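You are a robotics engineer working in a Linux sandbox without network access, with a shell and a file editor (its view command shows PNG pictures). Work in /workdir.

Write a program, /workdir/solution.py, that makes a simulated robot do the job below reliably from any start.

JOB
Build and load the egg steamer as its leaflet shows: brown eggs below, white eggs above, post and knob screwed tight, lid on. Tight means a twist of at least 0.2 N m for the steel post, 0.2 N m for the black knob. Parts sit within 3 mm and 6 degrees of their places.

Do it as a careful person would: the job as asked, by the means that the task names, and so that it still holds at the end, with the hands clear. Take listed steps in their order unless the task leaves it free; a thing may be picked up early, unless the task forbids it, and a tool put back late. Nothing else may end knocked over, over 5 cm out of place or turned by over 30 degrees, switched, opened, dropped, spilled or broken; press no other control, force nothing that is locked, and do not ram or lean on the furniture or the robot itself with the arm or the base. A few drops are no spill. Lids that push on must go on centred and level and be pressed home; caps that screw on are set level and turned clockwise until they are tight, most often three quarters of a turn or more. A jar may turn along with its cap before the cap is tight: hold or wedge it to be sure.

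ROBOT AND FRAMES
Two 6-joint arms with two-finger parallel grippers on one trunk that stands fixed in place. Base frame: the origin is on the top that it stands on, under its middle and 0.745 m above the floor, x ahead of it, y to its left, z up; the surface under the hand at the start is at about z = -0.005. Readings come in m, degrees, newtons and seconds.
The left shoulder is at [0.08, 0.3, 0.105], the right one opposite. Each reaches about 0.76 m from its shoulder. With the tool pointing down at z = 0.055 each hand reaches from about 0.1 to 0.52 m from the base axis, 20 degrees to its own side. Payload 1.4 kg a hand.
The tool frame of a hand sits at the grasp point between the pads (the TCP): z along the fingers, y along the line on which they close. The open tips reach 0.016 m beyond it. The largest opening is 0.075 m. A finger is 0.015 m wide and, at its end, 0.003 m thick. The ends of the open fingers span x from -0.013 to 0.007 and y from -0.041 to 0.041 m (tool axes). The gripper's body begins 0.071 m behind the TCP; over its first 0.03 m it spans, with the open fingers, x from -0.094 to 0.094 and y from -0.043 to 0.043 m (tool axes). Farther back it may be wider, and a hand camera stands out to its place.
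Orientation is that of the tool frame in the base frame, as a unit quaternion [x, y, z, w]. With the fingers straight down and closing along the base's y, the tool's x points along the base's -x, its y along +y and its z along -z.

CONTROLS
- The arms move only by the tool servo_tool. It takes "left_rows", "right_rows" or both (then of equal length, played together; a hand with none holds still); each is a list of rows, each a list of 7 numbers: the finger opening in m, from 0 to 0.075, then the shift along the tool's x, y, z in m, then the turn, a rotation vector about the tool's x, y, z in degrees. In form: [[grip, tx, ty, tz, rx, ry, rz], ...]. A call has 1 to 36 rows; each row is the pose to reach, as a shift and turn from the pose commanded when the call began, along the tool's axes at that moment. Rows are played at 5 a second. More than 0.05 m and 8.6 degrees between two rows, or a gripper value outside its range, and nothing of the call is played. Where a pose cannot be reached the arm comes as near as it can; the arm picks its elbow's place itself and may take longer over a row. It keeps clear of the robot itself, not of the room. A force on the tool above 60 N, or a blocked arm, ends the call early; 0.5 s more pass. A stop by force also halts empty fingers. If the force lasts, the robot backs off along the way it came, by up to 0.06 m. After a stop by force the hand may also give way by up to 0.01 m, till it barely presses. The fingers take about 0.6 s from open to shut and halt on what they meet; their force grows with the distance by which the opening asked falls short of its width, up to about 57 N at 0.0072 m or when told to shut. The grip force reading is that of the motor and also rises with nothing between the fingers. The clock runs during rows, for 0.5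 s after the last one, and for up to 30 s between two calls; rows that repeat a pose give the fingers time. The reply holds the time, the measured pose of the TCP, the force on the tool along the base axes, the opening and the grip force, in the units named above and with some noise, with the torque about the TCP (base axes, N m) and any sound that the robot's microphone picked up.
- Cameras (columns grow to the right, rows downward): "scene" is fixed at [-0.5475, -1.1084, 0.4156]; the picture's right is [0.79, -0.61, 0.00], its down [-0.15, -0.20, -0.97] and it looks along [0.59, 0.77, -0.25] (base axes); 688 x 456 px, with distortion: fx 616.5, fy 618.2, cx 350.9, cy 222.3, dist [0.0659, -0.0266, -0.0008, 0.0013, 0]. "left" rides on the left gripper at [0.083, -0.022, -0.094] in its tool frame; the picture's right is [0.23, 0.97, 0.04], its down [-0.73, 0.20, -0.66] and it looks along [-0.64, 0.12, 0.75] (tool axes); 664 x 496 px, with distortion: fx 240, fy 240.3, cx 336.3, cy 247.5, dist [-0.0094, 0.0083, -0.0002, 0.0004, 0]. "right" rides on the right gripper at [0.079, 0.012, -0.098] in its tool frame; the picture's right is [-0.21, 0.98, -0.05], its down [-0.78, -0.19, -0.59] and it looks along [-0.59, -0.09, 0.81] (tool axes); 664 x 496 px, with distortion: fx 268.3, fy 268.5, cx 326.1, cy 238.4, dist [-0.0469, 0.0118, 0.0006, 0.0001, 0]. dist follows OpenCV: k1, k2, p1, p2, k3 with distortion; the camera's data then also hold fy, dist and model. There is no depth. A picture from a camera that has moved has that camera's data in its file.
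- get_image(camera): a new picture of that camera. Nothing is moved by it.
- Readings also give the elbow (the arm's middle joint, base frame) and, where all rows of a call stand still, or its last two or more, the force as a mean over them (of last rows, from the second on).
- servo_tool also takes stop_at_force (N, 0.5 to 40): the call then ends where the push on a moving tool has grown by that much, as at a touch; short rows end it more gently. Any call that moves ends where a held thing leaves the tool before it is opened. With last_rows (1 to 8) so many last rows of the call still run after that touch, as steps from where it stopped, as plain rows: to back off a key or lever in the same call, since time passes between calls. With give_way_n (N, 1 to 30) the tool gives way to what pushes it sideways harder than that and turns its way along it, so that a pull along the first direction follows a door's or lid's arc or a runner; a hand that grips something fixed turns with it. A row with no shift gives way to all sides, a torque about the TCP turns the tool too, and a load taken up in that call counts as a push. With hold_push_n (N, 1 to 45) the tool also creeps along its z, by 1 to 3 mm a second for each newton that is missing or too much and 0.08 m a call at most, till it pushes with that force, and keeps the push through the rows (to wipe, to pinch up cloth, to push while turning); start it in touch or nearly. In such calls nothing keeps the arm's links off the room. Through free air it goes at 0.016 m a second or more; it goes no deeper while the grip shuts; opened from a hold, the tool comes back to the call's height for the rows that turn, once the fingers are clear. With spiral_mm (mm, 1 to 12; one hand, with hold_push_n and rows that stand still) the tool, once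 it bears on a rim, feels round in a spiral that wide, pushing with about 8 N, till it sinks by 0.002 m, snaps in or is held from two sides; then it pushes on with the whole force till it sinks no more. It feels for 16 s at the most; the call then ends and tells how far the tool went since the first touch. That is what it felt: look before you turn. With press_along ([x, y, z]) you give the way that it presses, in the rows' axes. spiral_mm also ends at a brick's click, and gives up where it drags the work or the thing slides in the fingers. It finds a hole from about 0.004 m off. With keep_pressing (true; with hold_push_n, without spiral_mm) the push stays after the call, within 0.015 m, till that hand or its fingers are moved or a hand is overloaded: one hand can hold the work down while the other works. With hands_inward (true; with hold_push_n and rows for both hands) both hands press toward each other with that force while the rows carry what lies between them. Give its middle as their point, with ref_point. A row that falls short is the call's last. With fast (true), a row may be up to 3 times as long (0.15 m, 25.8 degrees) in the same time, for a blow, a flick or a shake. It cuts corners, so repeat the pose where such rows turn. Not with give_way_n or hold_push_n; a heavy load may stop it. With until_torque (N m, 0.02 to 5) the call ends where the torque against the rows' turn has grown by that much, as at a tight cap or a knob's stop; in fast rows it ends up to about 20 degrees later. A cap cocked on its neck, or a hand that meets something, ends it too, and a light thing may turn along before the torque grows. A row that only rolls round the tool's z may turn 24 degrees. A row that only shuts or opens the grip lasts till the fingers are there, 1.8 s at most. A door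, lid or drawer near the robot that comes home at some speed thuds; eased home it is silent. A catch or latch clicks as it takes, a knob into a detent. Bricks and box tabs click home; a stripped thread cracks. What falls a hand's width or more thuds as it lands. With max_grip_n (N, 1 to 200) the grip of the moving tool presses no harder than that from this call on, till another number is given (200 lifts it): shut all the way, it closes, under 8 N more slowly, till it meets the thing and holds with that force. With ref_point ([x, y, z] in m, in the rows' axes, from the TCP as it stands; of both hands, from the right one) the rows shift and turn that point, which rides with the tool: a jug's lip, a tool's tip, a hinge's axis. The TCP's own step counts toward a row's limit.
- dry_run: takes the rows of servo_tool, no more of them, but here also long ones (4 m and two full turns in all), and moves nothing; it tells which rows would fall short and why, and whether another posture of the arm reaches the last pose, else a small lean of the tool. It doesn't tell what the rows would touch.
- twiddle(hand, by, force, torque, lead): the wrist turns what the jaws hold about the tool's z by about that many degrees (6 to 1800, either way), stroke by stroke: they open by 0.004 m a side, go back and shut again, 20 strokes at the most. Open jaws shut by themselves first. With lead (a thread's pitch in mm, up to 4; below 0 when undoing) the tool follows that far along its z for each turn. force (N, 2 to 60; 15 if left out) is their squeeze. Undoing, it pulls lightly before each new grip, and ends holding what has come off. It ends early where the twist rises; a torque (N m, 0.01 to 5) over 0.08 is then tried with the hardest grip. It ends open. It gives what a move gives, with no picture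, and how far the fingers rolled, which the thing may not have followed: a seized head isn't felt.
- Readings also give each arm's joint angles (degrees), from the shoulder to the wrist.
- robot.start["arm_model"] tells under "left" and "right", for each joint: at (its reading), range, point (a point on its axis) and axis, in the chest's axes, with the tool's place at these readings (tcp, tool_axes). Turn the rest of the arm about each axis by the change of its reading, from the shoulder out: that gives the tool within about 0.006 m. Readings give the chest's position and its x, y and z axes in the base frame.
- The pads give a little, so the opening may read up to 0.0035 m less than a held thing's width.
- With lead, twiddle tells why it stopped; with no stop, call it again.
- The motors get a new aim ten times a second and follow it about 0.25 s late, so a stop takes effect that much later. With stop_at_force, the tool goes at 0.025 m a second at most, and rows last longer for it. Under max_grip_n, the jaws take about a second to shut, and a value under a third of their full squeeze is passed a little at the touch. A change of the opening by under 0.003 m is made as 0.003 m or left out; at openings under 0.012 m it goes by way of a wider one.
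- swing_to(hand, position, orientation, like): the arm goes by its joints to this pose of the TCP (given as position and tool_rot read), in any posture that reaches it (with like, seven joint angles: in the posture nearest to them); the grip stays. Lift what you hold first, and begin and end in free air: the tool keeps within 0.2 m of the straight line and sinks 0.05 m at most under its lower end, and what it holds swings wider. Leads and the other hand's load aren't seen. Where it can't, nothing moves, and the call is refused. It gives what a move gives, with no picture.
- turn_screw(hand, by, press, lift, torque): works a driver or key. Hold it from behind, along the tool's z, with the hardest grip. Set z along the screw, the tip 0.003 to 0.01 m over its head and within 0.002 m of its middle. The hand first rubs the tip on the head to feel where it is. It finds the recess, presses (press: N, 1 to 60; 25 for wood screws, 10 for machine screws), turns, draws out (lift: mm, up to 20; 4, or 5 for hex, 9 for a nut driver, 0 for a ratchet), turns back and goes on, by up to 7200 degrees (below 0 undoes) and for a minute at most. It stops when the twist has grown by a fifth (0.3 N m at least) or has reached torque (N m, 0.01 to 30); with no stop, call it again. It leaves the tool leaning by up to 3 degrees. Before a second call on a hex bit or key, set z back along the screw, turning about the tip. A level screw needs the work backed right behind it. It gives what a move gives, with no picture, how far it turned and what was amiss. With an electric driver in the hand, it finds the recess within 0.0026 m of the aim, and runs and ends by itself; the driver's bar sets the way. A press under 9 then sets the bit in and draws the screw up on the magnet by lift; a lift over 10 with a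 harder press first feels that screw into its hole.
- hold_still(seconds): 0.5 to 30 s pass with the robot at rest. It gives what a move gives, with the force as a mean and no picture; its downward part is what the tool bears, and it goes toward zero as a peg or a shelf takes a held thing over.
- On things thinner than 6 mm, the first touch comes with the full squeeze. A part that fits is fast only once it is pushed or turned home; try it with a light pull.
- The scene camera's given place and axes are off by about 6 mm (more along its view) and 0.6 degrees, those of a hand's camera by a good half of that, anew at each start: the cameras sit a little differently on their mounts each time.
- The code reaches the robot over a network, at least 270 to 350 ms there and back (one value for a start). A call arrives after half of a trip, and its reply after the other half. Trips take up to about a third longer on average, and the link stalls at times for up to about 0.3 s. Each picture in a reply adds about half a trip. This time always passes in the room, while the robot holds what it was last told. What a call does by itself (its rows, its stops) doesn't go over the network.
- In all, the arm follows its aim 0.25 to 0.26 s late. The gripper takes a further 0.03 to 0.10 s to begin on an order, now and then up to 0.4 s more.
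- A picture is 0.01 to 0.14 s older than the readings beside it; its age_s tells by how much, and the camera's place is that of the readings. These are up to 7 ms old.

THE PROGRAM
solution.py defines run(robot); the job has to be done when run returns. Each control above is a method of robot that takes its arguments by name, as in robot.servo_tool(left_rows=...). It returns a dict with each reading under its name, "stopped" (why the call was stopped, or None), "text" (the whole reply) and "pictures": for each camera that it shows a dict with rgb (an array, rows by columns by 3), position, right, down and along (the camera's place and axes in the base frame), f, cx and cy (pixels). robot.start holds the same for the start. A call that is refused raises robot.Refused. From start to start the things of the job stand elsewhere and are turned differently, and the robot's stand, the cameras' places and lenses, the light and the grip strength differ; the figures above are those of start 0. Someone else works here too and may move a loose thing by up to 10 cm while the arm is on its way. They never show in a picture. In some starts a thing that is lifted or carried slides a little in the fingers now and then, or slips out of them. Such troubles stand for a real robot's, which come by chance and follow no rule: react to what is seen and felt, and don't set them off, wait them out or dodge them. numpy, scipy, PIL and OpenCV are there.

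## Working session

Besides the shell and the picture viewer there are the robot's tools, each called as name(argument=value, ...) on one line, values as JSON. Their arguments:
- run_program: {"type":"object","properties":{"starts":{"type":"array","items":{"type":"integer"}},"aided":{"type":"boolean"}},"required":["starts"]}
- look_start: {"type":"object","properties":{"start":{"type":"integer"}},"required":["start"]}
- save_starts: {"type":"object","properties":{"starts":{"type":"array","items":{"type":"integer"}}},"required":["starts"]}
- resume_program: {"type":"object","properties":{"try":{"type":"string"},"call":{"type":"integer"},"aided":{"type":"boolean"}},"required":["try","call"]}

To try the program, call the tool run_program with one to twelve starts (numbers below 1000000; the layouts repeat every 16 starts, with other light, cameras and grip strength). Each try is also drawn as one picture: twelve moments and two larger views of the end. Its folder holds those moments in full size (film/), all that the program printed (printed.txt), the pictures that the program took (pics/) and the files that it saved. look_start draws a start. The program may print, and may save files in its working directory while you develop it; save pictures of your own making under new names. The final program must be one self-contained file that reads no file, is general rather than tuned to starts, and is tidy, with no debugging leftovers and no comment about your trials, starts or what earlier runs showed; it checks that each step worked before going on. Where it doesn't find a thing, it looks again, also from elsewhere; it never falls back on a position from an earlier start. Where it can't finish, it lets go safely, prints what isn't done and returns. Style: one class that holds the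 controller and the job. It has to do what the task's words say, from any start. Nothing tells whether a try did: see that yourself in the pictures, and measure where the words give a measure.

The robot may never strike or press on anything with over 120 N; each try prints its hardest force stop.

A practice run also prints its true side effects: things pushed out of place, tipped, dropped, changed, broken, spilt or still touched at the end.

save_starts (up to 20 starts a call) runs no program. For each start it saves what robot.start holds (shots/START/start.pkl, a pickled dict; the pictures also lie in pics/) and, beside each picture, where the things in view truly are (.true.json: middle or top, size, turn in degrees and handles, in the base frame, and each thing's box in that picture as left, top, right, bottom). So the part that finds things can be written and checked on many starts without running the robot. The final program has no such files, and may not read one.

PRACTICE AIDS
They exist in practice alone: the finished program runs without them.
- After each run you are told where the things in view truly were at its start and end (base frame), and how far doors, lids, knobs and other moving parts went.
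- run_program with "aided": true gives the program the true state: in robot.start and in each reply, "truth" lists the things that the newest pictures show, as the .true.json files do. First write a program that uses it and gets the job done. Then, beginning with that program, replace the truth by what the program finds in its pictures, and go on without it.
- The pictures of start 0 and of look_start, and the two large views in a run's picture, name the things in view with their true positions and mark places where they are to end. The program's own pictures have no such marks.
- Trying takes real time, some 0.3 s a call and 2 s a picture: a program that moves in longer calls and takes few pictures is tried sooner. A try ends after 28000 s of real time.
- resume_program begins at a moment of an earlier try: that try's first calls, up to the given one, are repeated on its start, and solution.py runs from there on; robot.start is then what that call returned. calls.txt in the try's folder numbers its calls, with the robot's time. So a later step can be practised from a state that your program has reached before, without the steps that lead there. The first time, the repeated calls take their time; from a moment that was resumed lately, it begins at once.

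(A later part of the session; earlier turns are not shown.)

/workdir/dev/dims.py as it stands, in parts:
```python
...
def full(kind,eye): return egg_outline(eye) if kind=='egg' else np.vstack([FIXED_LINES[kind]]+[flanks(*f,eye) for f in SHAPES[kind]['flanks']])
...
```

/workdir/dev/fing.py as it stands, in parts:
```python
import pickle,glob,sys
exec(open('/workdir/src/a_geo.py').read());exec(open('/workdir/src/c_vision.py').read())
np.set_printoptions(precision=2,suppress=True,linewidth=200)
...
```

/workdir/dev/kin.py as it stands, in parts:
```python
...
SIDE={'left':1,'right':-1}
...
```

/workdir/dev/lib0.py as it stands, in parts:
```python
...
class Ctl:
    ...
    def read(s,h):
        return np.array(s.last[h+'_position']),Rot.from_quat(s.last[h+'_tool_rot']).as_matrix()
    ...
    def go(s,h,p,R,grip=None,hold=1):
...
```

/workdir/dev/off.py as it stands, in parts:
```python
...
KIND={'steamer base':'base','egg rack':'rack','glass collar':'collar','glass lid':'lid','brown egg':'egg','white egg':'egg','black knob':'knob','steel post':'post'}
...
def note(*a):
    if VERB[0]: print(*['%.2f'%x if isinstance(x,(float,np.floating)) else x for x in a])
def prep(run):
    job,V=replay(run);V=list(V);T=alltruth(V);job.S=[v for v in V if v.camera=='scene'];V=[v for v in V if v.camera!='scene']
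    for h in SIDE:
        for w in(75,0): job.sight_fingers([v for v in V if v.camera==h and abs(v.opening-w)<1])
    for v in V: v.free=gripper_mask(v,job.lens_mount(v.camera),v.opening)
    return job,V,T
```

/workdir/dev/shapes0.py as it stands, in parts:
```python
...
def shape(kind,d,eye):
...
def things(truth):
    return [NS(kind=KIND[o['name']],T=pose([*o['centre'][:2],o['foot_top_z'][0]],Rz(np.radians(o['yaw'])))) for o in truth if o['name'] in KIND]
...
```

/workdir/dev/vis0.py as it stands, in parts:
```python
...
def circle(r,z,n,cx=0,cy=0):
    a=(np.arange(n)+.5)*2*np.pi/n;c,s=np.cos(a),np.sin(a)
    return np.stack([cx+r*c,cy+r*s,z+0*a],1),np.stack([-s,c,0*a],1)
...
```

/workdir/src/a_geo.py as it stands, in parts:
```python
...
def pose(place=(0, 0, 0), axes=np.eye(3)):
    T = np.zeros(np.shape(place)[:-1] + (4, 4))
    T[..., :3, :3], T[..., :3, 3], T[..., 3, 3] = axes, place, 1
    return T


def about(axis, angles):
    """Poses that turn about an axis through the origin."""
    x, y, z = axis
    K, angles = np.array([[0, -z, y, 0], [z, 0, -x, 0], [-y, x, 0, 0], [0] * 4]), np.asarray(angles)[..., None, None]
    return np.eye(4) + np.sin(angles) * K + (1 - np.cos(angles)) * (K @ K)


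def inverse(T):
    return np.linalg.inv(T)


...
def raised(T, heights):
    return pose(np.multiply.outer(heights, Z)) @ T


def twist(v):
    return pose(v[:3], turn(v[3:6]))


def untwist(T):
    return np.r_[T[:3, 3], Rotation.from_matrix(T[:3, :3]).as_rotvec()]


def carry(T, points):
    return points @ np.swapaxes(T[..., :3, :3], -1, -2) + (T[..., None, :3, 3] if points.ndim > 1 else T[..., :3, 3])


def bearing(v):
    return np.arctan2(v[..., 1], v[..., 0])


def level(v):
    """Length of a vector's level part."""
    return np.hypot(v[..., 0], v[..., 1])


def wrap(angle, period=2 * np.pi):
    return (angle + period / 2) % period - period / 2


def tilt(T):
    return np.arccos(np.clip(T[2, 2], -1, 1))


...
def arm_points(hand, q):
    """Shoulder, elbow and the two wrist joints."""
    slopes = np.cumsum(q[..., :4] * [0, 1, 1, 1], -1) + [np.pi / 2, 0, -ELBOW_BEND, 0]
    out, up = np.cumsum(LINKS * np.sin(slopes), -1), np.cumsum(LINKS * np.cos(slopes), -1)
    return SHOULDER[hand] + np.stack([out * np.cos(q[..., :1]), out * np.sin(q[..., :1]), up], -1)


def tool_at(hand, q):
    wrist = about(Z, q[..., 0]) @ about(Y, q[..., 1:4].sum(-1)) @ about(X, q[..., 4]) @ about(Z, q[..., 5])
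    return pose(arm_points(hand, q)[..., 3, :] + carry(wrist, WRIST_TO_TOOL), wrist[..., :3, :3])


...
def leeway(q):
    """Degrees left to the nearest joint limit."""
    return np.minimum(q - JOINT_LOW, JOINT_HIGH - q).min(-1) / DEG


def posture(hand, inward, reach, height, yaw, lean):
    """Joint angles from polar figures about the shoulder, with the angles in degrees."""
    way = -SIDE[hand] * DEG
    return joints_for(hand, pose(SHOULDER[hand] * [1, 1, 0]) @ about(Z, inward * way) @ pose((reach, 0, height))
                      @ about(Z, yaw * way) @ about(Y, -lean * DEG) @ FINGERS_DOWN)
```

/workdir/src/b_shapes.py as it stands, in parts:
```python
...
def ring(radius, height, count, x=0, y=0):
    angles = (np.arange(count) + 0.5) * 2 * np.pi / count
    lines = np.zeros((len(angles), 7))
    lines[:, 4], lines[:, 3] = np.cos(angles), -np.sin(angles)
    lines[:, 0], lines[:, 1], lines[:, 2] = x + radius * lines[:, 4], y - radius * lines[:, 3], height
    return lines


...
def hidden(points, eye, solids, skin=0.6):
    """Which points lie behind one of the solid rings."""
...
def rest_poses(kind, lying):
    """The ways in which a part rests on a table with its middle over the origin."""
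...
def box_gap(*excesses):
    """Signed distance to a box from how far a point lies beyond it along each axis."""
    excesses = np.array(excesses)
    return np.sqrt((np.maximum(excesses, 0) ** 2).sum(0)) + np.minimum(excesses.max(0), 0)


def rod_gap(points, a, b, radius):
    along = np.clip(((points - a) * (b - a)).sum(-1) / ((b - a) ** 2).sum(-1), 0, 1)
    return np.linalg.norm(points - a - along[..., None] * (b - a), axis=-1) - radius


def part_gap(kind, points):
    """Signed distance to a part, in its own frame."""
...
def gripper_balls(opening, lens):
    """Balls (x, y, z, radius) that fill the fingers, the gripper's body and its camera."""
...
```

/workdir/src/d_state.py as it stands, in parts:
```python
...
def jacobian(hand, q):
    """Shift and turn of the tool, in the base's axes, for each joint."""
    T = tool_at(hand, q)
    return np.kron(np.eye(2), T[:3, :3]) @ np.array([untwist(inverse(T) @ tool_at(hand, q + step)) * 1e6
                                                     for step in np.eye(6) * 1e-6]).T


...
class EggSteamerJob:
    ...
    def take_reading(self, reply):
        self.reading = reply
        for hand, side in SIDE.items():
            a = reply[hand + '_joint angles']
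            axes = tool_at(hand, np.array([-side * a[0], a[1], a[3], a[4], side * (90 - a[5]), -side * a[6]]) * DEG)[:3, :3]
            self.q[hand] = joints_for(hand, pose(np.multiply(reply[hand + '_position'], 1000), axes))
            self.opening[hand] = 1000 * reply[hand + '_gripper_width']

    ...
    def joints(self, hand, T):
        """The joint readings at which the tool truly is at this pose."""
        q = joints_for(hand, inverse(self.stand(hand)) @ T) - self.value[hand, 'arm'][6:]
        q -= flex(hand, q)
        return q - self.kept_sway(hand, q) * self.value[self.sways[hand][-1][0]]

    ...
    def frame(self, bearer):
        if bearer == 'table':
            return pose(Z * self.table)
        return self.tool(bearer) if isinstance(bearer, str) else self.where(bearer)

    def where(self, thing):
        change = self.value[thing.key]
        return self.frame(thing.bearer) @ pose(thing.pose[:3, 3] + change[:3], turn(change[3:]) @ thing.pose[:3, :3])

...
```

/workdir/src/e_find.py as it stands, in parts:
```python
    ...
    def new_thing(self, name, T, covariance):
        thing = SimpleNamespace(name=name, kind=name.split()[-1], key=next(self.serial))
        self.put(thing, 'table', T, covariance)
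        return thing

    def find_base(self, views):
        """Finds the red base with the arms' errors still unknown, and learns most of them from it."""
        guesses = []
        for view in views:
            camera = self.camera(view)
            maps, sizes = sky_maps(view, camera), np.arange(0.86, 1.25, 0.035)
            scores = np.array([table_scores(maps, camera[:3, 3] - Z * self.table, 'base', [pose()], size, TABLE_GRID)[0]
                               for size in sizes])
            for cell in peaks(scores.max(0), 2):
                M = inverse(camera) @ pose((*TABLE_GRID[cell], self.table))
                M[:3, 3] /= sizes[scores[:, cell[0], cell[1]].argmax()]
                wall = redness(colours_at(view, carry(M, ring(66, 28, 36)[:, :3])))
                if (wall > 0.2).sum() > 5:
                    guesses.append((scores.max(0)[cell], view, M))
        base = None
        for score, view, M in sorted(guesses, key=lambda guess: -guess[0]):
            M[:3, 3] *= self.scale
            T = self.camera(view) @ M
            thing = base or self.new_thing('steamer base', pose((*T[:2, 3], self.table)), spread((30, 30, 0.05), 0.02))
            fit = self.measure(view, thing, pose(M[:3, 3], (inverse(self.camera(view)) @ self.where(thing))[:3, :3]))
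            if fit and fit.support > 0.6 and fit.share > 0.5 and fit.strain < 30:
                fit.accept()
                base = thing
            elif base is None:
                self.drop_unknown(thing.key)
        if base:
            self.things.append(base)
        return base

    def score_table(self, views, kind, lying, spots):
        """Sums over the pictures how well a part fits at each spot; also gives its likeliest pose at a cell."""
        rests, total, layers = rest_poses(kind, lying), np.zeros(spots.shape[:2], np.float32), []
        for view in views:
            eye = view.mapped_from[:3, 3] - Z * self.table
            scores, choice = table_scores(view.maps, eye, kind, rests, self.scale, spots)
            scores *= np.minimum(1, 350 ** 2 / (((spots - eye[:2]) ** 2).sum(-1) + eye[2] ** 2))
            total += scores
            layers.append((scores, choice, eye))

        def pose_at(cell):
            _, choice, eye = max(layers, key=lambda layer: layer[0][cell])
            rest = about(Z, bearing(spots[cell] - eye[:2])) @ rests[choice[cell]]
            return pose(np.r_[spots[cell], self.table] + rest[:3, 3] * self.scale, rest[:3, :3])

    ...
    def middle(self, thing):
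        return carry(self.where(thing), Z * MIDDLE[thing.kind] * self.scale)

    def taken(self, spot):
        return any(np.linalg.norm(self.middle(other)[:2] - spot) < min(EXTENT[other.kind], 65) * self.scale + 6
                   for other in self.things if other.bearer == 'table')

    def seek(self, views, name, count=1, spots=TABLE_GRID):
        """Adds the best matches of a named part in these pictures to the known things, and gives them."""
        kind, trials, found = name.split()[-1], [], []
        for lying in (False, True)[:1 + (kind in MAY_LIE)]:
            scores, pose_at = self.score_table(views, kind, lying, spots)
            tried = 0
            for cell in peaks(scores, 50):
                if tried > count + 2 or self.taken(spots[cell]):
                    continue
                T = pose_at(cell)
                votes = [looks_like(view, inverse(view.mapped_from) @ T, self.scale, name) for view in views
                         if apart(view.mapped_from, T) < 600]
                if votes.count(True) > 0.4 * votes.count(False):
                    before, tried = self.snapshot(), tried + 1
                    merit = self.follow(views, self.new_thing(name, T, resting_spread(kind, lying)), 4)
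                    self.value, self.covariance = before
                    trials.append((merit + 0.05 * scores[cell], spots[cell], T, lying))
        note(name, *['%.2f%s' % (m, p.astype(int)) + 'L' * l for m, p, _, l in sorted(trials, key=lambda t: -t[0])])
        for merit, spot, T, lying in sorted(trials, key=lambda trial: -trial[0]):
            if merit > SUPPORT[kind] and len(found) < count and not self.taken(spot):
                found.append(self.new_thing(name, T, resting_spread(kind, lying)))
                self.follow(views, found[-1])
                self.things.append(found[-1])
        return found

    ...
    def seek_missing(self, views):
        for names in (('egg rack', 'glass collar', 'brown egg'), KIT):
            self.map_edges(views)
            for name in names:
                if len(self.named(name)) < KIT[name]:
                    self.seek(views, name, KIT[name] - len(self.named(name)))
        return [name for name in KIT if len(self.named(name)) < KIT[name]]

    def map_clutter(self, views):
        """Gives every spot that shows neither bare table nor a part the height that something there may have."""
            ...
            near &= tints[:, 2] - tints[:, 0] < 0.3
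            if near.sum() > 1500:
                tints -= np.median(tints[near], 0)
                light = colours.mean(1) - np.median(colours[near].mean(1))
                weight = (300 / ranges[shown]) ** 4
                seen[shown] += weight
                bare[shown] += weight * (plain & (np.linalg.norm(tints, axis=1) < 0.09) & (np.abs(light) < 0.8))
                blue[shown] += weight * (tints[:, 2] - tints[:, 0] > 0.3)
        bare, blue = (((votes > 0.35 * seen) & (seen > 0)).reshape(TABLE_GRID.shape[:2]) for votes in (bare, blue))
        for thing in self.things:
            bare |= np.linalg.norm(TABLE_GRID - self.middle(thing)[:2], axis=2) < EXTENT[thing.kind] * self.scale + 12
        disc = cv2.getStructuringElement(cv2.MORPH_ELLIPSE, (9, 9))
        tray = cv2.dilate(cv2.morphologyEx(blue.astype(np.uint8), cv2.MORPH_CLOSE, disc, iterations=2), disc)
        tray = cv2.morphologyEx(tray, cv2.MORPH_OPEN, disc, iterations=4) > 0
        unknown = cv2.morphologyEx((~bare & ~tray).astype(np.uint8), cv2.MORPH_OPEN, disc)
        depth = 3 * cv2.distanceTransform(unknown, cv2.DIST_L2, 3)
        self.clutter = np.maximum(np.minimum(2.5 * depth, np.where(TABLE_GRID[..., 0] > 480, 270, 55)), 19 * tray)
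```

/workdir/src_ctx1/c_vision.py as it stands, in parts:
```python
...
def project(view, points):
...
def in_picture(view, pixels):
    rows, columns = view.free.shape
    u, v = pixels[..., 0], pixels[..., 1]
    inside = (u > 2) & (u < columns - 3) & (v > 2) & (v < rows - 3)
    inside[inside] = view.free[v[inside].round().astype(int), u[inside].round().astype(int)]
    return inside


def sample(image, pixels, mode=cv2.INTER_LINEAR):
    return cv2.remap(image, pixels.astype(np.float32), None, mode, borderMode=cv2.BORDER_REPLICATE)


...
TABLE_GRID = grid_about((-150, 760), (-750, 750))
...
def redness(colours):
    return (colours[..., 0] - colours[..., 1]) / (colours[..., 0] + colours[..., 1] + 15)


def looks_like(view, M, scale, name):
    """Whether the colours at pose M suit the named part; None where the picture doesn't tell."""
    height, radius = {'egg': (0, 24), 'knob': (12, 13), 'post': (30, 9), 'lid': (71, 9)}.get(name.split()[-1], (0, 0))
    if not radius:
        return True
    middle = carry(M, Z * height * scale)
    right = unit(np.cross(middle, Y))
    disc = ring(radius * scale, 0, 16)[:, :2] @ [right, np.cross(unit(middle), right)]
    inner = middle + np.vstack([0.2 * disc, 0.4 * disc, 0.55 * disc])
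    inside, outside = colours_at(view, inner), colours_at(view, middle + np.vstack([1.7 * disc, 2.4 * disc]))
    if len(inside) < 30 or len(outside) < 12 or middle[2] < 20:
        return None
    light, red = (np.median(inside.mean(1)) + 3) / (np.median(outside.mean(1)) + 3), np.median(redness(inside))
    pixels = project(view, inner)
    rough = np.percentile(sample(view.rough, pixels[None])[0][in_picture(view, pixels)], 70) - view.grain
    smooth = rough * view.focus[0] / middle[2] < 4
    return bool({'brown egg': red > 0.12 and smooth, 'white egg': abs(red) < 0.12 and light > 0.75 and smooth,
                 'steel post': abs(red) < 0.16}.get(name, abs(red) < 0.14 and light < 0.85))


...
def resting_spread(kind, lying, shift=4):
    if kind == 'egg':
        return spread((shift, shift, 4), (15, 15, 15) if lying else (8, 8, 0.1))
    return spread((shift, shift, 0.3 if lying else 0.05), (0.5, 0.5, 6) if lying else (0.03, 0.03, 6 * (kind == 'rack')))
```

View /workdir/dev/m.png

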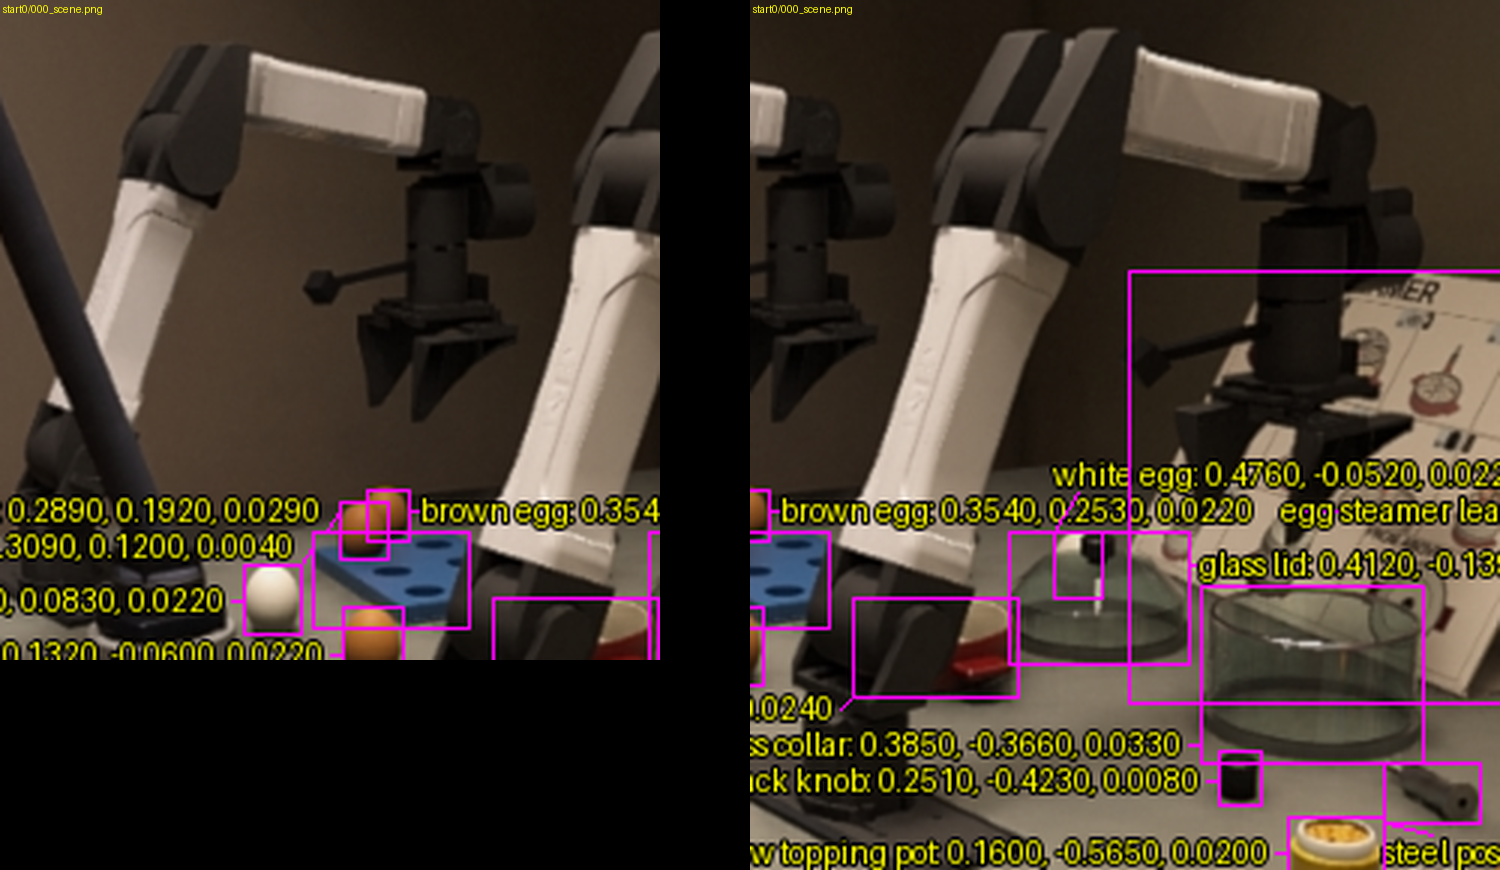

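```bash
cd /workdir; cat > src/c_work.py <<'E'


# ---------------------------------------------------------------- how the arms move and the parts are held

DEADBAND = np.array([0.4, 0.7, 0.75, 0.5, 0.5, 0.5]) * DEG
STIFFNESS = np.array([80, 80, 80, 10, 10, 10]) * 1000
YAWS = np.arange(0, 360, 12) * DEG
LEANS = np.array([-60, -50, -42, -34, -25, -16, -8, 0, 8, 16, 24, 32, 40, 46, 52, 58, 64, 72]) * DEG
PARKED = (-50, 210, 230, 0, 25)


def hold(points, depth, width, spare, force, hover, entry):
    """Points of a part that may go between the pads, how far beyond the TCP, the jaws' figures, and how high
    the hand hovers over a grasp and the part over its seat."""
    return SimpleNamespace(points=np.array(points, float), depth=depth, width=width, spare=spare, force=force,
                           hover=hover, entry=entry)


HOLDS = {
    'rack': hold([(0, 0, 11.5)], 8.5, 21.2, 22, 30, 25, 32),
    'post': hold([(0, 0, 40)], 9.5, 17, 22, 45, 45, 18),
    'knob': hold([(0, 0, 11)], 8.5, 22.6, 22, 30, 30, 16),
    'collar': hold([(0, 65.2, 62), (0, -65.2, 62)], 8.5, 2.8, 24, 45, 32, 104),
    'lid': hold([(0, 0, 70.5)], 8.5, 26.2, 22, 45, 25, 52),
    'egg': hold([(0, 0, -2)], 5, 41.6, 20, 10, 48, 24),
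}
E
cat > src/f_move.py <<'E'

    # ------------------------------------------------------------ moving

    def start_motion(self):
        self.aim, self.jaws = dict(self.q), dict(self.opening)
        self.slack, self.sag = ({hand: np.zeros(6) for hand in SIDE} for _ in range(2))
        self.random = np.random.default_rng(0)
        self.set_clutter(np.full(TABLE_GRID.shape[:2], 70.))

    def command(self, control, **arguments):
        self.take_reading(getattr(self.robot, control)(**arguments))
        return self.reading

    def rest(self, hand):
        """Puts the command where the arm is, so that it is known again and presses on nothing."""
        self.aim[hand] = np.clip(self.q[hand] + self.sag[hand], JOINT_LOW, JOINT_HIGH)
        self.slack[hand], T = np.zeros(6), tool_at(hand, self.aim[hand])
        self.command('swing_to', hand=hand, position=(T[:3, 3] / 1000).tolist(),
                     orientation=Rotation.from_matrix(T[:3, :3]).as_quat().tolist())

    def play(self, hand, aims, **options):
        """Plays joint commands as rows."""
        steps = [self.aim[hand]]
        for aim in np.clip(aims, JOINT_LOW - DEG, JOINT_HIGH + DEG):
            move = untwist(inverse(tool_at(hand, steps[-1])) @ tool_at(hand, aim))
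            count = 1 + int(max(np.linalg.norm(move[:3]) / 42, np.linalg.norm(move[3:]) / (8 * DEG)))
            steps += list(np.linspace(steps[-1], aim, count + 1)[1:])
        for part in np.array_split(steps[1:], 1 + len(steps) // 36):
            moves = [untwist(T) for T in inverse(tool_at(hand, self.aim[hand])) @ tool_at(hand, part)]
            rows = [np.r_[np.clip(self.jaws[hand], 0, 75) / 1000, m[:3] / 1000, m[3:] / DEG].tolist() for m in moves]
            reply = self.command('servo_tool', **{hand + '_rows': rows}, **options)
            self.aim[hand] = part[-1]
            trouble = reply['stopped'] or next((key for key in reply if 'out of reach' in key), None)
            if trouble:
                self.rest(hand)
                raise RuntimeError(f'the {hand} arm was stopped: {trouble}')

    def trace(self, hand, path, push=0, free=True):
        """Leads the joints through these readings, allowing for their friction and for a push downward in newtons."""
        aims, before, last = [], self.q[hand], self.q[hand]
        for q, force in zip(path, np.broadcast_to(push, len(path))):
            ways = np.where(np.abs(q - last) > 0.03 * DEG, np.sign(q - last), 0)
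            self.slack[hand] = self.slack[hand] + 0.8 * np.abs(ways) * (ways - self.slack[hand])
            last = np.where(ways, q, last)
            aims.append(q + self.sag[hand] + self.slack[hand] * DEADBAND - force * jacobian(hand, q)[2] / STIFFNESS)
        self.play(hand, aims)
        moved = self.q[hand] - before
        self.slack[hand] = np.where(moved * self.slack[hand] > 0.02 * DEG, np.sign(moved), self.slack[hand])
        if free:
            sag = self.aim[hand] - self.q[hand] - self.slack[hand] * DEADBAND
            if np.abs(sag).max() > 4.5 * DEG:
                self.rest(hand)
                raise RuntimeError(f'the {hand} arm is held up')
            self.sag[hand] = sag

    def glide(self, hand, T, step=8, **options):
        """Moves the tool straight to a pose; gives how far it ends from there."""
        here = self.tool(hand)
        move = untwist(inverse(here) @ T)
        count = 1 + int(max(np.linalg.norm(move[:3]) / step, np.linalg.norm(move[3:]) / (4 * DEG)))
        poses = np.array([here @ twist(move * (i + 1) / count) for i in range(count)])
        self.trace(hand, self.joints(hand, poses), **options)
        note('glide', self.tool(hand)[:3, 3] - T[:3, 3], 'dq', (self.q[hand] - self.joints(hand, T)) / DEG, 'sag', self.sag[hand] / DEG, 'F', self.reading[hand + '_contact_force'])
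        return self.tool(hand)[:3, 3] - T[:3, 3]

    def settle(self, hand, T, within=0.4):
        for _ in range(7):
            miss = self.glide(hand, T)
            if level(miss) < within and abs(miss[2]) < 2 * within:
                break

    def set_jaws(self, hand, opening, force=200):
        self.jaws[hand] = opening
        self.play(hand, [self.aim[hand]] * 3, max_grip_n=force)

    def travel(self, hand, goal):
        self.trace(hand, self.find_path(hand, goal))

    def park(self, hand):
        if np.abs(self.q[hand] - posture(hand, *PARKED)).max() > 5 * DEG:
            self.travel(hand, posture(hand, *PARKED))
E
cat > src/g_plan.py <<'E'

    # ------------------------------------------------------------ keeping clear

    def set_clutter(self, heights):
        self.clutter = heights
        filled = heights[::2, ::2, None] > 3 + 6 * np.arange(52)
        self.clutter_gaps = 6 * ndimage.distance_transform_edt(~filled) - 6 * ndimage.distance_transform_edt(filled)

    def clutter_gap(self, points):
        cells = (points - np.r_[TABLE_GRID[0, 0], self.table + 3]) / 6
        return ndimage.map_coordinates(self.clutter_gaps, np.moveaxis(cells, -1, 0), order=1, mode='nearest')

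    def held(self, hand):
        return next((thing for thing in self.things if thing.bearer == hand), None)

    def body(self, hand, q, opening, load=None):
        """Centres and radii of balls that fill a hand, its load and its forearm, for each posture."""
        balls = gripper_balls(opening, self.mount[hand][:3, 3])
        if load:
            hull = carry(inverse(self.tool(hand)) @ self.where(load), HULLS[load.kind] * self.scale)
            balls = np.vstack([balls, np.c_[hull, np.ones(len(hull))]])
        _, elbow, first, second = np.moveaxis(arm_points(hand, q), 1, 0)
        motor = second - 45 * (about(Z, q[:, 0]) @ about(Y, q[:, 1:4].sum(1)))[:, :3, 0]
        arm = np.stack([motor] + [first + share * (elbow - first) for share in (0, 0.25, 0.5, 0.75, 1)], 1)
        return (np.concatenate([carry(self.tool(hand, q), balls[:, :3]), arm], 1),
                np.r_[balls[:, 3], 38, 38, 36, 36, 40, 50])

    def gap_to(self, things, points):
        gaps = np.full(points.shape[:-1], 99.)
        for thing in things:
            near = (np.abs(points - self.middle(thing)) < EXTENT[thing.kind] * self.scale + 55).all(-1)
            local = carry(inverse(self.where(thing)), points[near]) / self.scale
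            gaps[near] = np.minimum(gaps[near], part_gap(thing.kind, local) * self.scale)
        return gaps

    def robot_gap(self, hand, q, points):
        """Distance to the mast, the pedestals, the arm's own upper arm and the other arm."""
        other = OTHER[hand]
        chain = np.vstack([arm_points(other, self.q[other]), carry(self.tool(other), np.array([[-25, 0, -40], [45, 0, -95]]))])
        rods = [(0 * Z, 35 * Z, 62), (0 * Z, 500 * Z - 60 * X, 32)] + list(zip(chain, chain[1:], (50, 65, 65, 70, 55)))
        rods += [(shoulder - 90 * Z, shoulder, 40) for shoulder in SHOULDER.values()]
        gaps = np.min([rod_gap(points, *rod) for rod in rods], 0)
        own = arm_points(hand, q)[:, None]
        gaps[:, :-6] = np.minimum(gaps[:, :-6], rod_gap(points[:, :-6], own[..., 0, :], own[..., 1, :], 46))
        x, y, z = np.moveaxis(points, -1, 0)
        return np.minimum(gaps, box_gap(np.abs(x - 58) - 46, np.abs(np.abs(y) - 300) - 110, z - self.table - 6))

    def find_path(self, hand, goal):
        """A smooth path of the joints that keeps its distance from everything, or as much of it as its ends allow."""
        start, load = self.q[hand], self.held(hand)
        others = [thing for thing in self.things if thing is not load]

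        def path(bows, count=44):
            s = np.linspace(0, 1, count)[:, None]
            return start + (goal - start) * s * s * (3 - 2 * s) + np.sin(np.pi * s * [1, 2, 3]) @ bows

        def rate(bows):
            q = path(bows)
            points, radii = self.body(hand, q, max(self.opening[hand], self.jaws[hand]), load)
            hard = np.min([self.gap_to(others, points), self.robot_gap(hand, q, points), points[..., 2] - self.table], 0)
            gaps = np.array([hard, self.clutter_gap(points)]) - radii
            ends = [gaps[:, [end]] + 0.25 * np.linalg.norm(points - points[end], axis=2) - 2 for end in (0, -1)]
            wanted = np.minimum(np.min(ends, 0), 26)
            crowding = (np.maximum(wanted - gaps, 0).max(2) ** 2).sum(1)
            safe = (gaps[0] > np.minimum(gaps[0, [0, -1]].min(0) - 2.5, 0.35 * wanted[0])).all()
            beyond = np.maximum(min(2, *leeway(q[[0, -1]])) - leeway(q), 0)
            length = np.linalg.norm(np.diff(points[:, [0, -5]], axis=0), axis=2).sum() + 60 * np.abs(np.diff(q, axis=0)).sum()
            return length + crowding @ [1, 0.3] + 30 * beyond.sum(), safe and beyond.max() < 1, crowding.sum() < 60

        lifts = [np.outer([1, skew, 0.25], [0, -lift, -lift * share, 0, 0, 0]) * DEG
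                 for lift in (4, 9, 16, 28) for share in (0, 1) for skew in (-0.4, 0, 0.4)] + [np.zeros((3, 6))]
        (cost, safe, roomy), bows = min(((rate(bows), bows) for bows in lifts), key=lambda trial: trial[0][0])
        for attempt in range(500):
            if safe and (roomy or attempt > 120):
                break
            nudge = np.outer(self.random.normal(size=3), self.random.normal(size=6) * [1, 1, 1, 2, 2, 2])
            trial = bows + nudge * (self.random.random(6) < 0.5) * self.random.choice([0.7, 2, 6]) * DEG
            rating = rate(trial)
            if rating[0] < cost:
                (cost, safe, roomy), bows = rating, trial
        note('path', attempt, cost, safe, roomy)
        if not safe:
            raise RuntimeError(f'the {hand} arm has no free way')
        q = path(bows, 200)
        moves = np.hypot(np.linalg.norm(np.diff(tool_at(hand, q)[:, :3, 3], axis=0), axis=1) / 24,
                         np.linalg.norm(np.diff(q, axis=0), axis=1) / (9 * DEG))
        marks = np.r_[0, np.cumsum(moves)]
        eased = marks[-1] * (1 - np.cos(np.linspace(0, np.pi, 4 + int(marks[-1]))[1:])) / 2
        return np.array([np.interp(eased, marks, joint) for joint in q.T]).T

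    # ------------------------------------------------------------ choosing grasps

    def rate_poses(self, hand, tools, thing, T, opening, lift):
        """How awkward tool poses are at a thing that is at pose T, with the way straight up; infinite if impossible."""
        q = self.joints(hand, raised(tools[:, None], np.array([0, 0.4, 1]) * lift))
        room, costs = leeway(q).min(1), np.full(len(tools), np.inf)
        able = room > 1
        if not able.any():
            return costs
        q = q[able].reshape(-1, 6)
        points, radii = self.body(hand, q, opening)
        back = np.linalg.norm(points[0] - carry(self.tool(hand, q[0]), 16 * Z), axis=1) - opening / 2
        others = [other for other in self.things if other is not thing and other.bearer not in list(SIDE)]
        floor = np.minimum(points[..., 2] - self.table, self.gap_to([o for o in others if o.kind == 'rack'], points))
        own = part_gap(thing.kind, carry(inverse(T), points[::3]).reshape(-1, 3) / self.scale) * self.scale
        floor[::3] = np.minimum(floor[::3], own.reshape(-1, len(radii)))
        around = np.minimum(self.gap_to([o for o in others if o.kind != 'rack'], points), self.robot_gap(hand, q, points))
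        shares = np.array([(floor - radii) / np.minimum(1 + 0.15 * back, 14), (around - radii) / np.minimum(7 + 0.1 * back, 18),
                           (self.clutter_gap(points) - radii) / np.minimum(7 + 0.1 * back, 18)])
        crowding = np.clip(1 - shares.reshape(3, able.sum(), -1).min(2), 0, None)
        costs[able] = np.where(crowding[:2].max(0) < 0.85, 10 * (crowding[:2] ** 2).sum(0) + 4 * np.log1p(crowding[2] ** 2)
                               + 4 * np.exp(-room[able] / 5), np.inf)
        return costs

    def jaw_gap(self, thing, share=1.0):
        grip = HOLDS[thing.kind]
        return min(75, grip.width * self.scale + share * grip.spare)

    def grasps(self, hand, thing, T):
        """The best grasp, as cost and tool pose, for each lean of the tool against the thing's axis."""
        grip, lying = HOLDS[thing.kind], tilt(T) > 20 * DEG
        squared = T @ about(Z, bearing(T[2]))
        leaning = pose(grip.points[:, None] * self.scale) @ about(Y, -LEANS) @ FINGERS_DOWN @ pose(-grip.depth * Z)
        tools = squared @ about(Z, YAWS) @ leaning.reshape(-1, 1, 4, 4)
        askew = np.abs(tools[..., 2, 1])
        tried = (tools[..., 2, 2] < -0.4) & (askew < (0.45 if thing.kind == 'egg' else 0.15))
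        costs = np.full(tried.shape, np.inf)
        costs[tried] = self.rate_poses(hand, tools[tried], thing, T, self.jaw_gap(thing), self.hover(thing, T))
        costs += 6 * askew * lying + 2 * (1 + tools[..., 2, 2])
        return [(row.min(), poses[row.argmin()]) for row, poses in zip(costs, tools) if np.isfinite(row.min())]

    def hover(self, thing, T):
        return HOLDS[thing.kind].hover * self.scale * (0.6 if thing.kind == 'post' and tilt(T) > 1 else 1)

    def placing(self, hand, thing, grasp, seat):
        """The best way, as cost and the thing's pose, to bring it to a seat with this grasp (tool in thing's frame)."""
        T = self.frame(seat.bearer) @ seat.pose
        if tilt(T) > 1:
            turns = bearing(T[2]) - bearing(grasp[:3, 1]) + np.array([-90, 90]) * DEG
        else:
            turns = YAWS
        poses = T @ about(Z, turns)
        costs = self.rate_poses(hand, poses @ grasp, thing, T, self.jaw_gap(thing, 0.45), seat.lift)
        return costs.min(), poses[costs.argmin()]

    def plan(self, thing, T, seat):
        """The best way to take a thing at pose T to a seat in one go."""
        best = SimpleNamespace(cost=np.inf, seat=seat)
        options = [(cost, hand, tool) for hand in SIDE for cost, tool in self.grasps(hand, thing, T)]
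        for cost, hand, tool in sorted(options, key=lambda option: option[0]):
            grasp = inverse(T) @ tool
            if cost < best.cost and tilt(grasp @ FINGERS_DOWN) < seat.lean:
                cost += self.placing(hand, thing, grasp, seat)[0]
                if cost < best.cost:
                    best = SimpleNamespace(cost=cost, seat=seat, hand=hand, tool=tool, grasp=grasp)
        return best
E
```

```text
(no output)
```

```bash
cd /workdir; python3 - <<'E'
p='/workdir/src/e_find.py';s=open(p).read()
s=s.replace('''        if base:
            self.things.append(base)
        return base
''','''        if base:
            base.pose = base.pose @ about(Z, self.handle_turn(views, base))
            self.things.append(base)
        return base

    def handle_turn(self, views, base):
        """How far the base's red handles are turned from where they were thought to be."""
        band, red, seen = carry(self.where(base), ring(81, 26, 360)[:, :3] * self.scale), np.zeros(360), np.zeros(360)
        for view in views:
            camera = self.camera(view)
            pixels = project(view, carry(inverse(camera), band))
            eye = (inverse(self.where(base)) @ camera)[:3, 3] / self.scale
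            far = 3 * ring(81, 26, 360)[:, :3] - 2 * eye
            shown = in_picture(view, pixels) & ~hidden(far, eye, [(0, 69, 0, 39)])
            red += shown * (np.clip(redness(sample(view.colour, pixels[None])[0]), 0.05, 0.25) - 0.12) / (eye @ eye)
        match = ndimage.gaussian_filter1d(ndimage.uniform_filter1d(red[:180] + red[180:], 25, mode='wrap'), 3, mode='wrap')
        return wrap((match.argmax() + 0.5) * DEG, np.pi) if match.max() > 0 else 0.0
''').replace("band, red, seen = carry(self.where(base), ring(81, 26, 360)[:, :3] * self.scale), np.zeros(360), np.zeros(360)","band, red = carry(self.where(base), ring(81, 26, 360)[:, :3] * self.scale), np.zeros(360)")
a=s.index("        bare, blue = (((votes")
s=s[:a]+'''        bare, blue, seen = ((votes > 0.35 * seen).reshape(TABLE_GRID.shape[:2]) for votes in (bare, blue, seen))
        ahead = TABLE_GRID[..., 0] > 480
        for thing in self.things:
            offsets, extent = TABLE_GRID - self.middle(thing)[:2], EXTENT[thing.kind] * self.scale + 12
            bare |= level(offsets) < extent
            ahead &= np.hypot(np.maximum(offsets[..., 0], 0), offsets[..., 1]) > extent
        disc = cv2.getStructuringElement(cv2.MORPH_ELLIPSE, (9, 9))
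        tray = cv2.dilate(cv2.morphologyEx(blue.astype(np.uint8), cv2.MORPH_CLOSE, disc, iterations=2), disc)
        tray = cv2.morphologyEx(tray, cv2.MORPH_OPEN, disc, iterations=4) > 0
        unknown = cv2.morphologyEx((~bare & ~tray).astype(np.uint8), cv2.MORPH_OPEN, disc)
        pots = np.minimum(7.5 * cv2.distanceTransform(unknown, cv2.DIST_L2, 3), 55)
        behind = np.maximum.accumulate(ahead & seen & ~bare & ~tray, 0)
        behind = ndimage.binary_opening(ndimage.binary_closing(behind, np.ones((1, 15))), np.ones((1, 50)))
        boards = 7 * np.cumsum(ndimage.binary_dilation(behind, np.ones((9, 9))) & ahead, 0)
        self.set_clutter(np.max([pots, 19 * tray, np.minimum(boards, 280)], 0))
'''
open(p,'w').write(s)
p='/workdir/src/c_vision.py';s=open(p).read()
s=s.replace("smooth = rough * view.focus[0] / middle[2] < 4","smooth = rough * view.focus[0] / middle[2] < 6").replace("red > 0.12 and smooth","red > 0.12")
open(p,'w').write(s)
p='/workdir/src/e_find.py';s=open(p).read()
s=s.replace("trials.append((merit + 0.05 * scores[cell], spots[cell], T, lying))","trials.append((merit + 0.05 * scores[cell] - 0.1 * (lying and kind == 'egg'), spots[cell], T, lying))")
open(p,'w').write(s)
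E
cd dev; cat > cache.py <<'E'
import off
from off import *
off.KEPT_VIEWS=40
os.makedirs('cache',exist_ok=True)
for run in sys.argv[1:]:
    t=time.time();job,V,T=prep(run);V=V[:16]
    b=job.find_base(V);tb=[o for o in T if o['name']=='steamer base']
    miss=job.seek_missing(V)
    for o in T:
        if o['name'] in miss and not job.taken(np.multiply(o['centre'][:2],1000)):
            k=KIND[o['name']];ly=k=='post';R=rest_poses(k,ly)[0];R[:3,3]*=job.scale
            job.things.append(job.new_thing(o['name'],pose((*np.multiply(o['centre'][:2],1000),job.table))@about(Z,o['yaw']*DEG)@R,resting_spread(k,ly)))
    job.map_clutter(V)
    print('RES',run,miss,'yaw',bearing(job.where(b)[:3,0])/DEG,tb and tb[0]['yaw'],[int(tilt(job.where(t))/DEG) for t in job.things if t.kind=='egg'],[o['tilt'] for o in T if KIND[o['name']]=='egg'])
    im=cv2.applyColorMap((np.sqrt(job.clutter/280)*255).astype(np.uint8),cv2.COLORMAP_VIRIDIS)[...,::-1].copy()
    px=lambda p:(int((p[1]+750)/3),int((p[0]+150)/3))
    for t in job.things: cv2.circle(im,px(job.middle(t)),int(EXTENT[t.kind]/3),(255,255,255))
    for o in {o['name']:o for v in V+job.S for o in v.truth if o['name'] not in KIND}.values():
        if o['size'][0]<.45: cv2.polylines(im,[np.array([px(p) for p in cv2.boxPoints((tuple(np.multiply(o['centre'][:2],1000)),tuple(np.multiply(o['size'][:2],1000)),o['yaw']))])],1,(255,0,0))
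    cv2.imwrite(f'/tmp/{run}.png',im[::-1,::-1,::-1])
    del job.S,job.robot,job.clutter_gaps;job.reading={}
    pickle.dump(job.__dict__,open(f'cache/{run.split("start")[1]}.pkl','wb'))
E
export OMP_NUM_THREADS=1 OPENBLAS_NUM_THREADS=1; ls ../runs | grep '^00[789]' | xargs -P2 -I{} sh -c 'python3 cache.py {} > /tmp/{}.txt 2>&1'; tail -qn1 /tmp/00*.txt; python3 - <<'E'
import cv2,glob,numpy as np
fs=sorted(glob.glob('/tmp/00*.png'),key=lambda f:int(f.split('start')[1][:-4]))[:16]
ims=[cv2.putText(cv2.imread(f),f.split('start')[1][:-4],(5,20),0,.7,(255,255,255),2) for f in fs]
cv2.imwrite('m.png',np.vstack([np.hstack(ims[i:i+4]) for i in range(0,16,4)]))
E
```

```text
RES 007_start0 [] yaw 83.49999860032999 -97.0 [1, 1, 1, 1, 1, 1] [0, 0, 0, 0, 0, 0]
RES 007_start14 [] yaw -4.499998216302831 175.0 [0, 1, 1, 2, 2, 95] [0, 0, 0, 0, 0, 0]
RES 007_start19 [] yaw -42.50000065018846 -42.0 [1, 0, 1, 2, 95, 16] [0, 0, 0, 96, 0, 0]
RES 007_start8 [] yaw -10.500001780234976 -11.0 [2, 0, 86, 3, 1, 96] [0, 0, 85, 0, 85, 0]
RES 008_start9 ['steel post'] yaw -10.50000102671085 -12.0 [1, 1, 1, 2, 1, 1] [0, 0, 0, 0, 0, 0]
RES 009_start1 [] yaw 3.4999998522795943 5.0 [2, 1, 1, 2, 2, 2] [0, 0, 0, 0, 0, 0]
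RES 009_start10 [] yaw -79.50000030325229 [] [1, 1, 0, 1, 0, 1] []
RES 009_start11 [] yaw -85.49999841100829 -85.0 [1, 0, 1, 0, 2, 0] [0, 0, 0, 0, 0, 0]
RES 009_start12 [] yaw 71.50000025893948 -108.0 [1, 0, 0, 0, 1, 2] [0, 0, 0, 0, 0, 0]
RES 009_start13 [] yaw 76.4999997395693 -103.0 [1, 0, 1, 2, 0, 1] [0, 0, 0, 0, 0, 0]
RES 009_start2 ['white egg'] yaw 63.50000028765788 -117.0 [0, 1, 2, 1, 1, 0] [0, 0, 0, 0, 0, 0]
RES 009_start3 ['white egg'] yaw -42.50000049208989 -42.0 [0, 1, 0, 1, 2, 0] [0, 0, 0, 43, 0, 0]
RES 009_start31 [] yaw 80.49999961229862 -100.0 [1, 1, 0, 1, 1, 1] [0, 0, 0, 0, 0, 0]
RES 009_start4 [] yaw -75.49999984013706 -75.0 [0, 0, 0, 2, 1, 0] [0, 0, 0, 0, 0, 0]
RES 009_start5 [] yaw -88.50000102276839 -88.0 [1, 0, 0, 2, 0, 1] [0, 0, 0, 0, 0, 0]
RES 009_start6 ['steel post'] yaw -85.50000102833916 -85.0 [1, 2, 1, 1, 2, 1] [0, 0, 0, 0, 0, 0]
RES 009_start7 [] yaw -69.49999966320146 -68.0 [1, 1, 1, 3, 3, 1] [0, 0, 0, 0, 0, 0]
```

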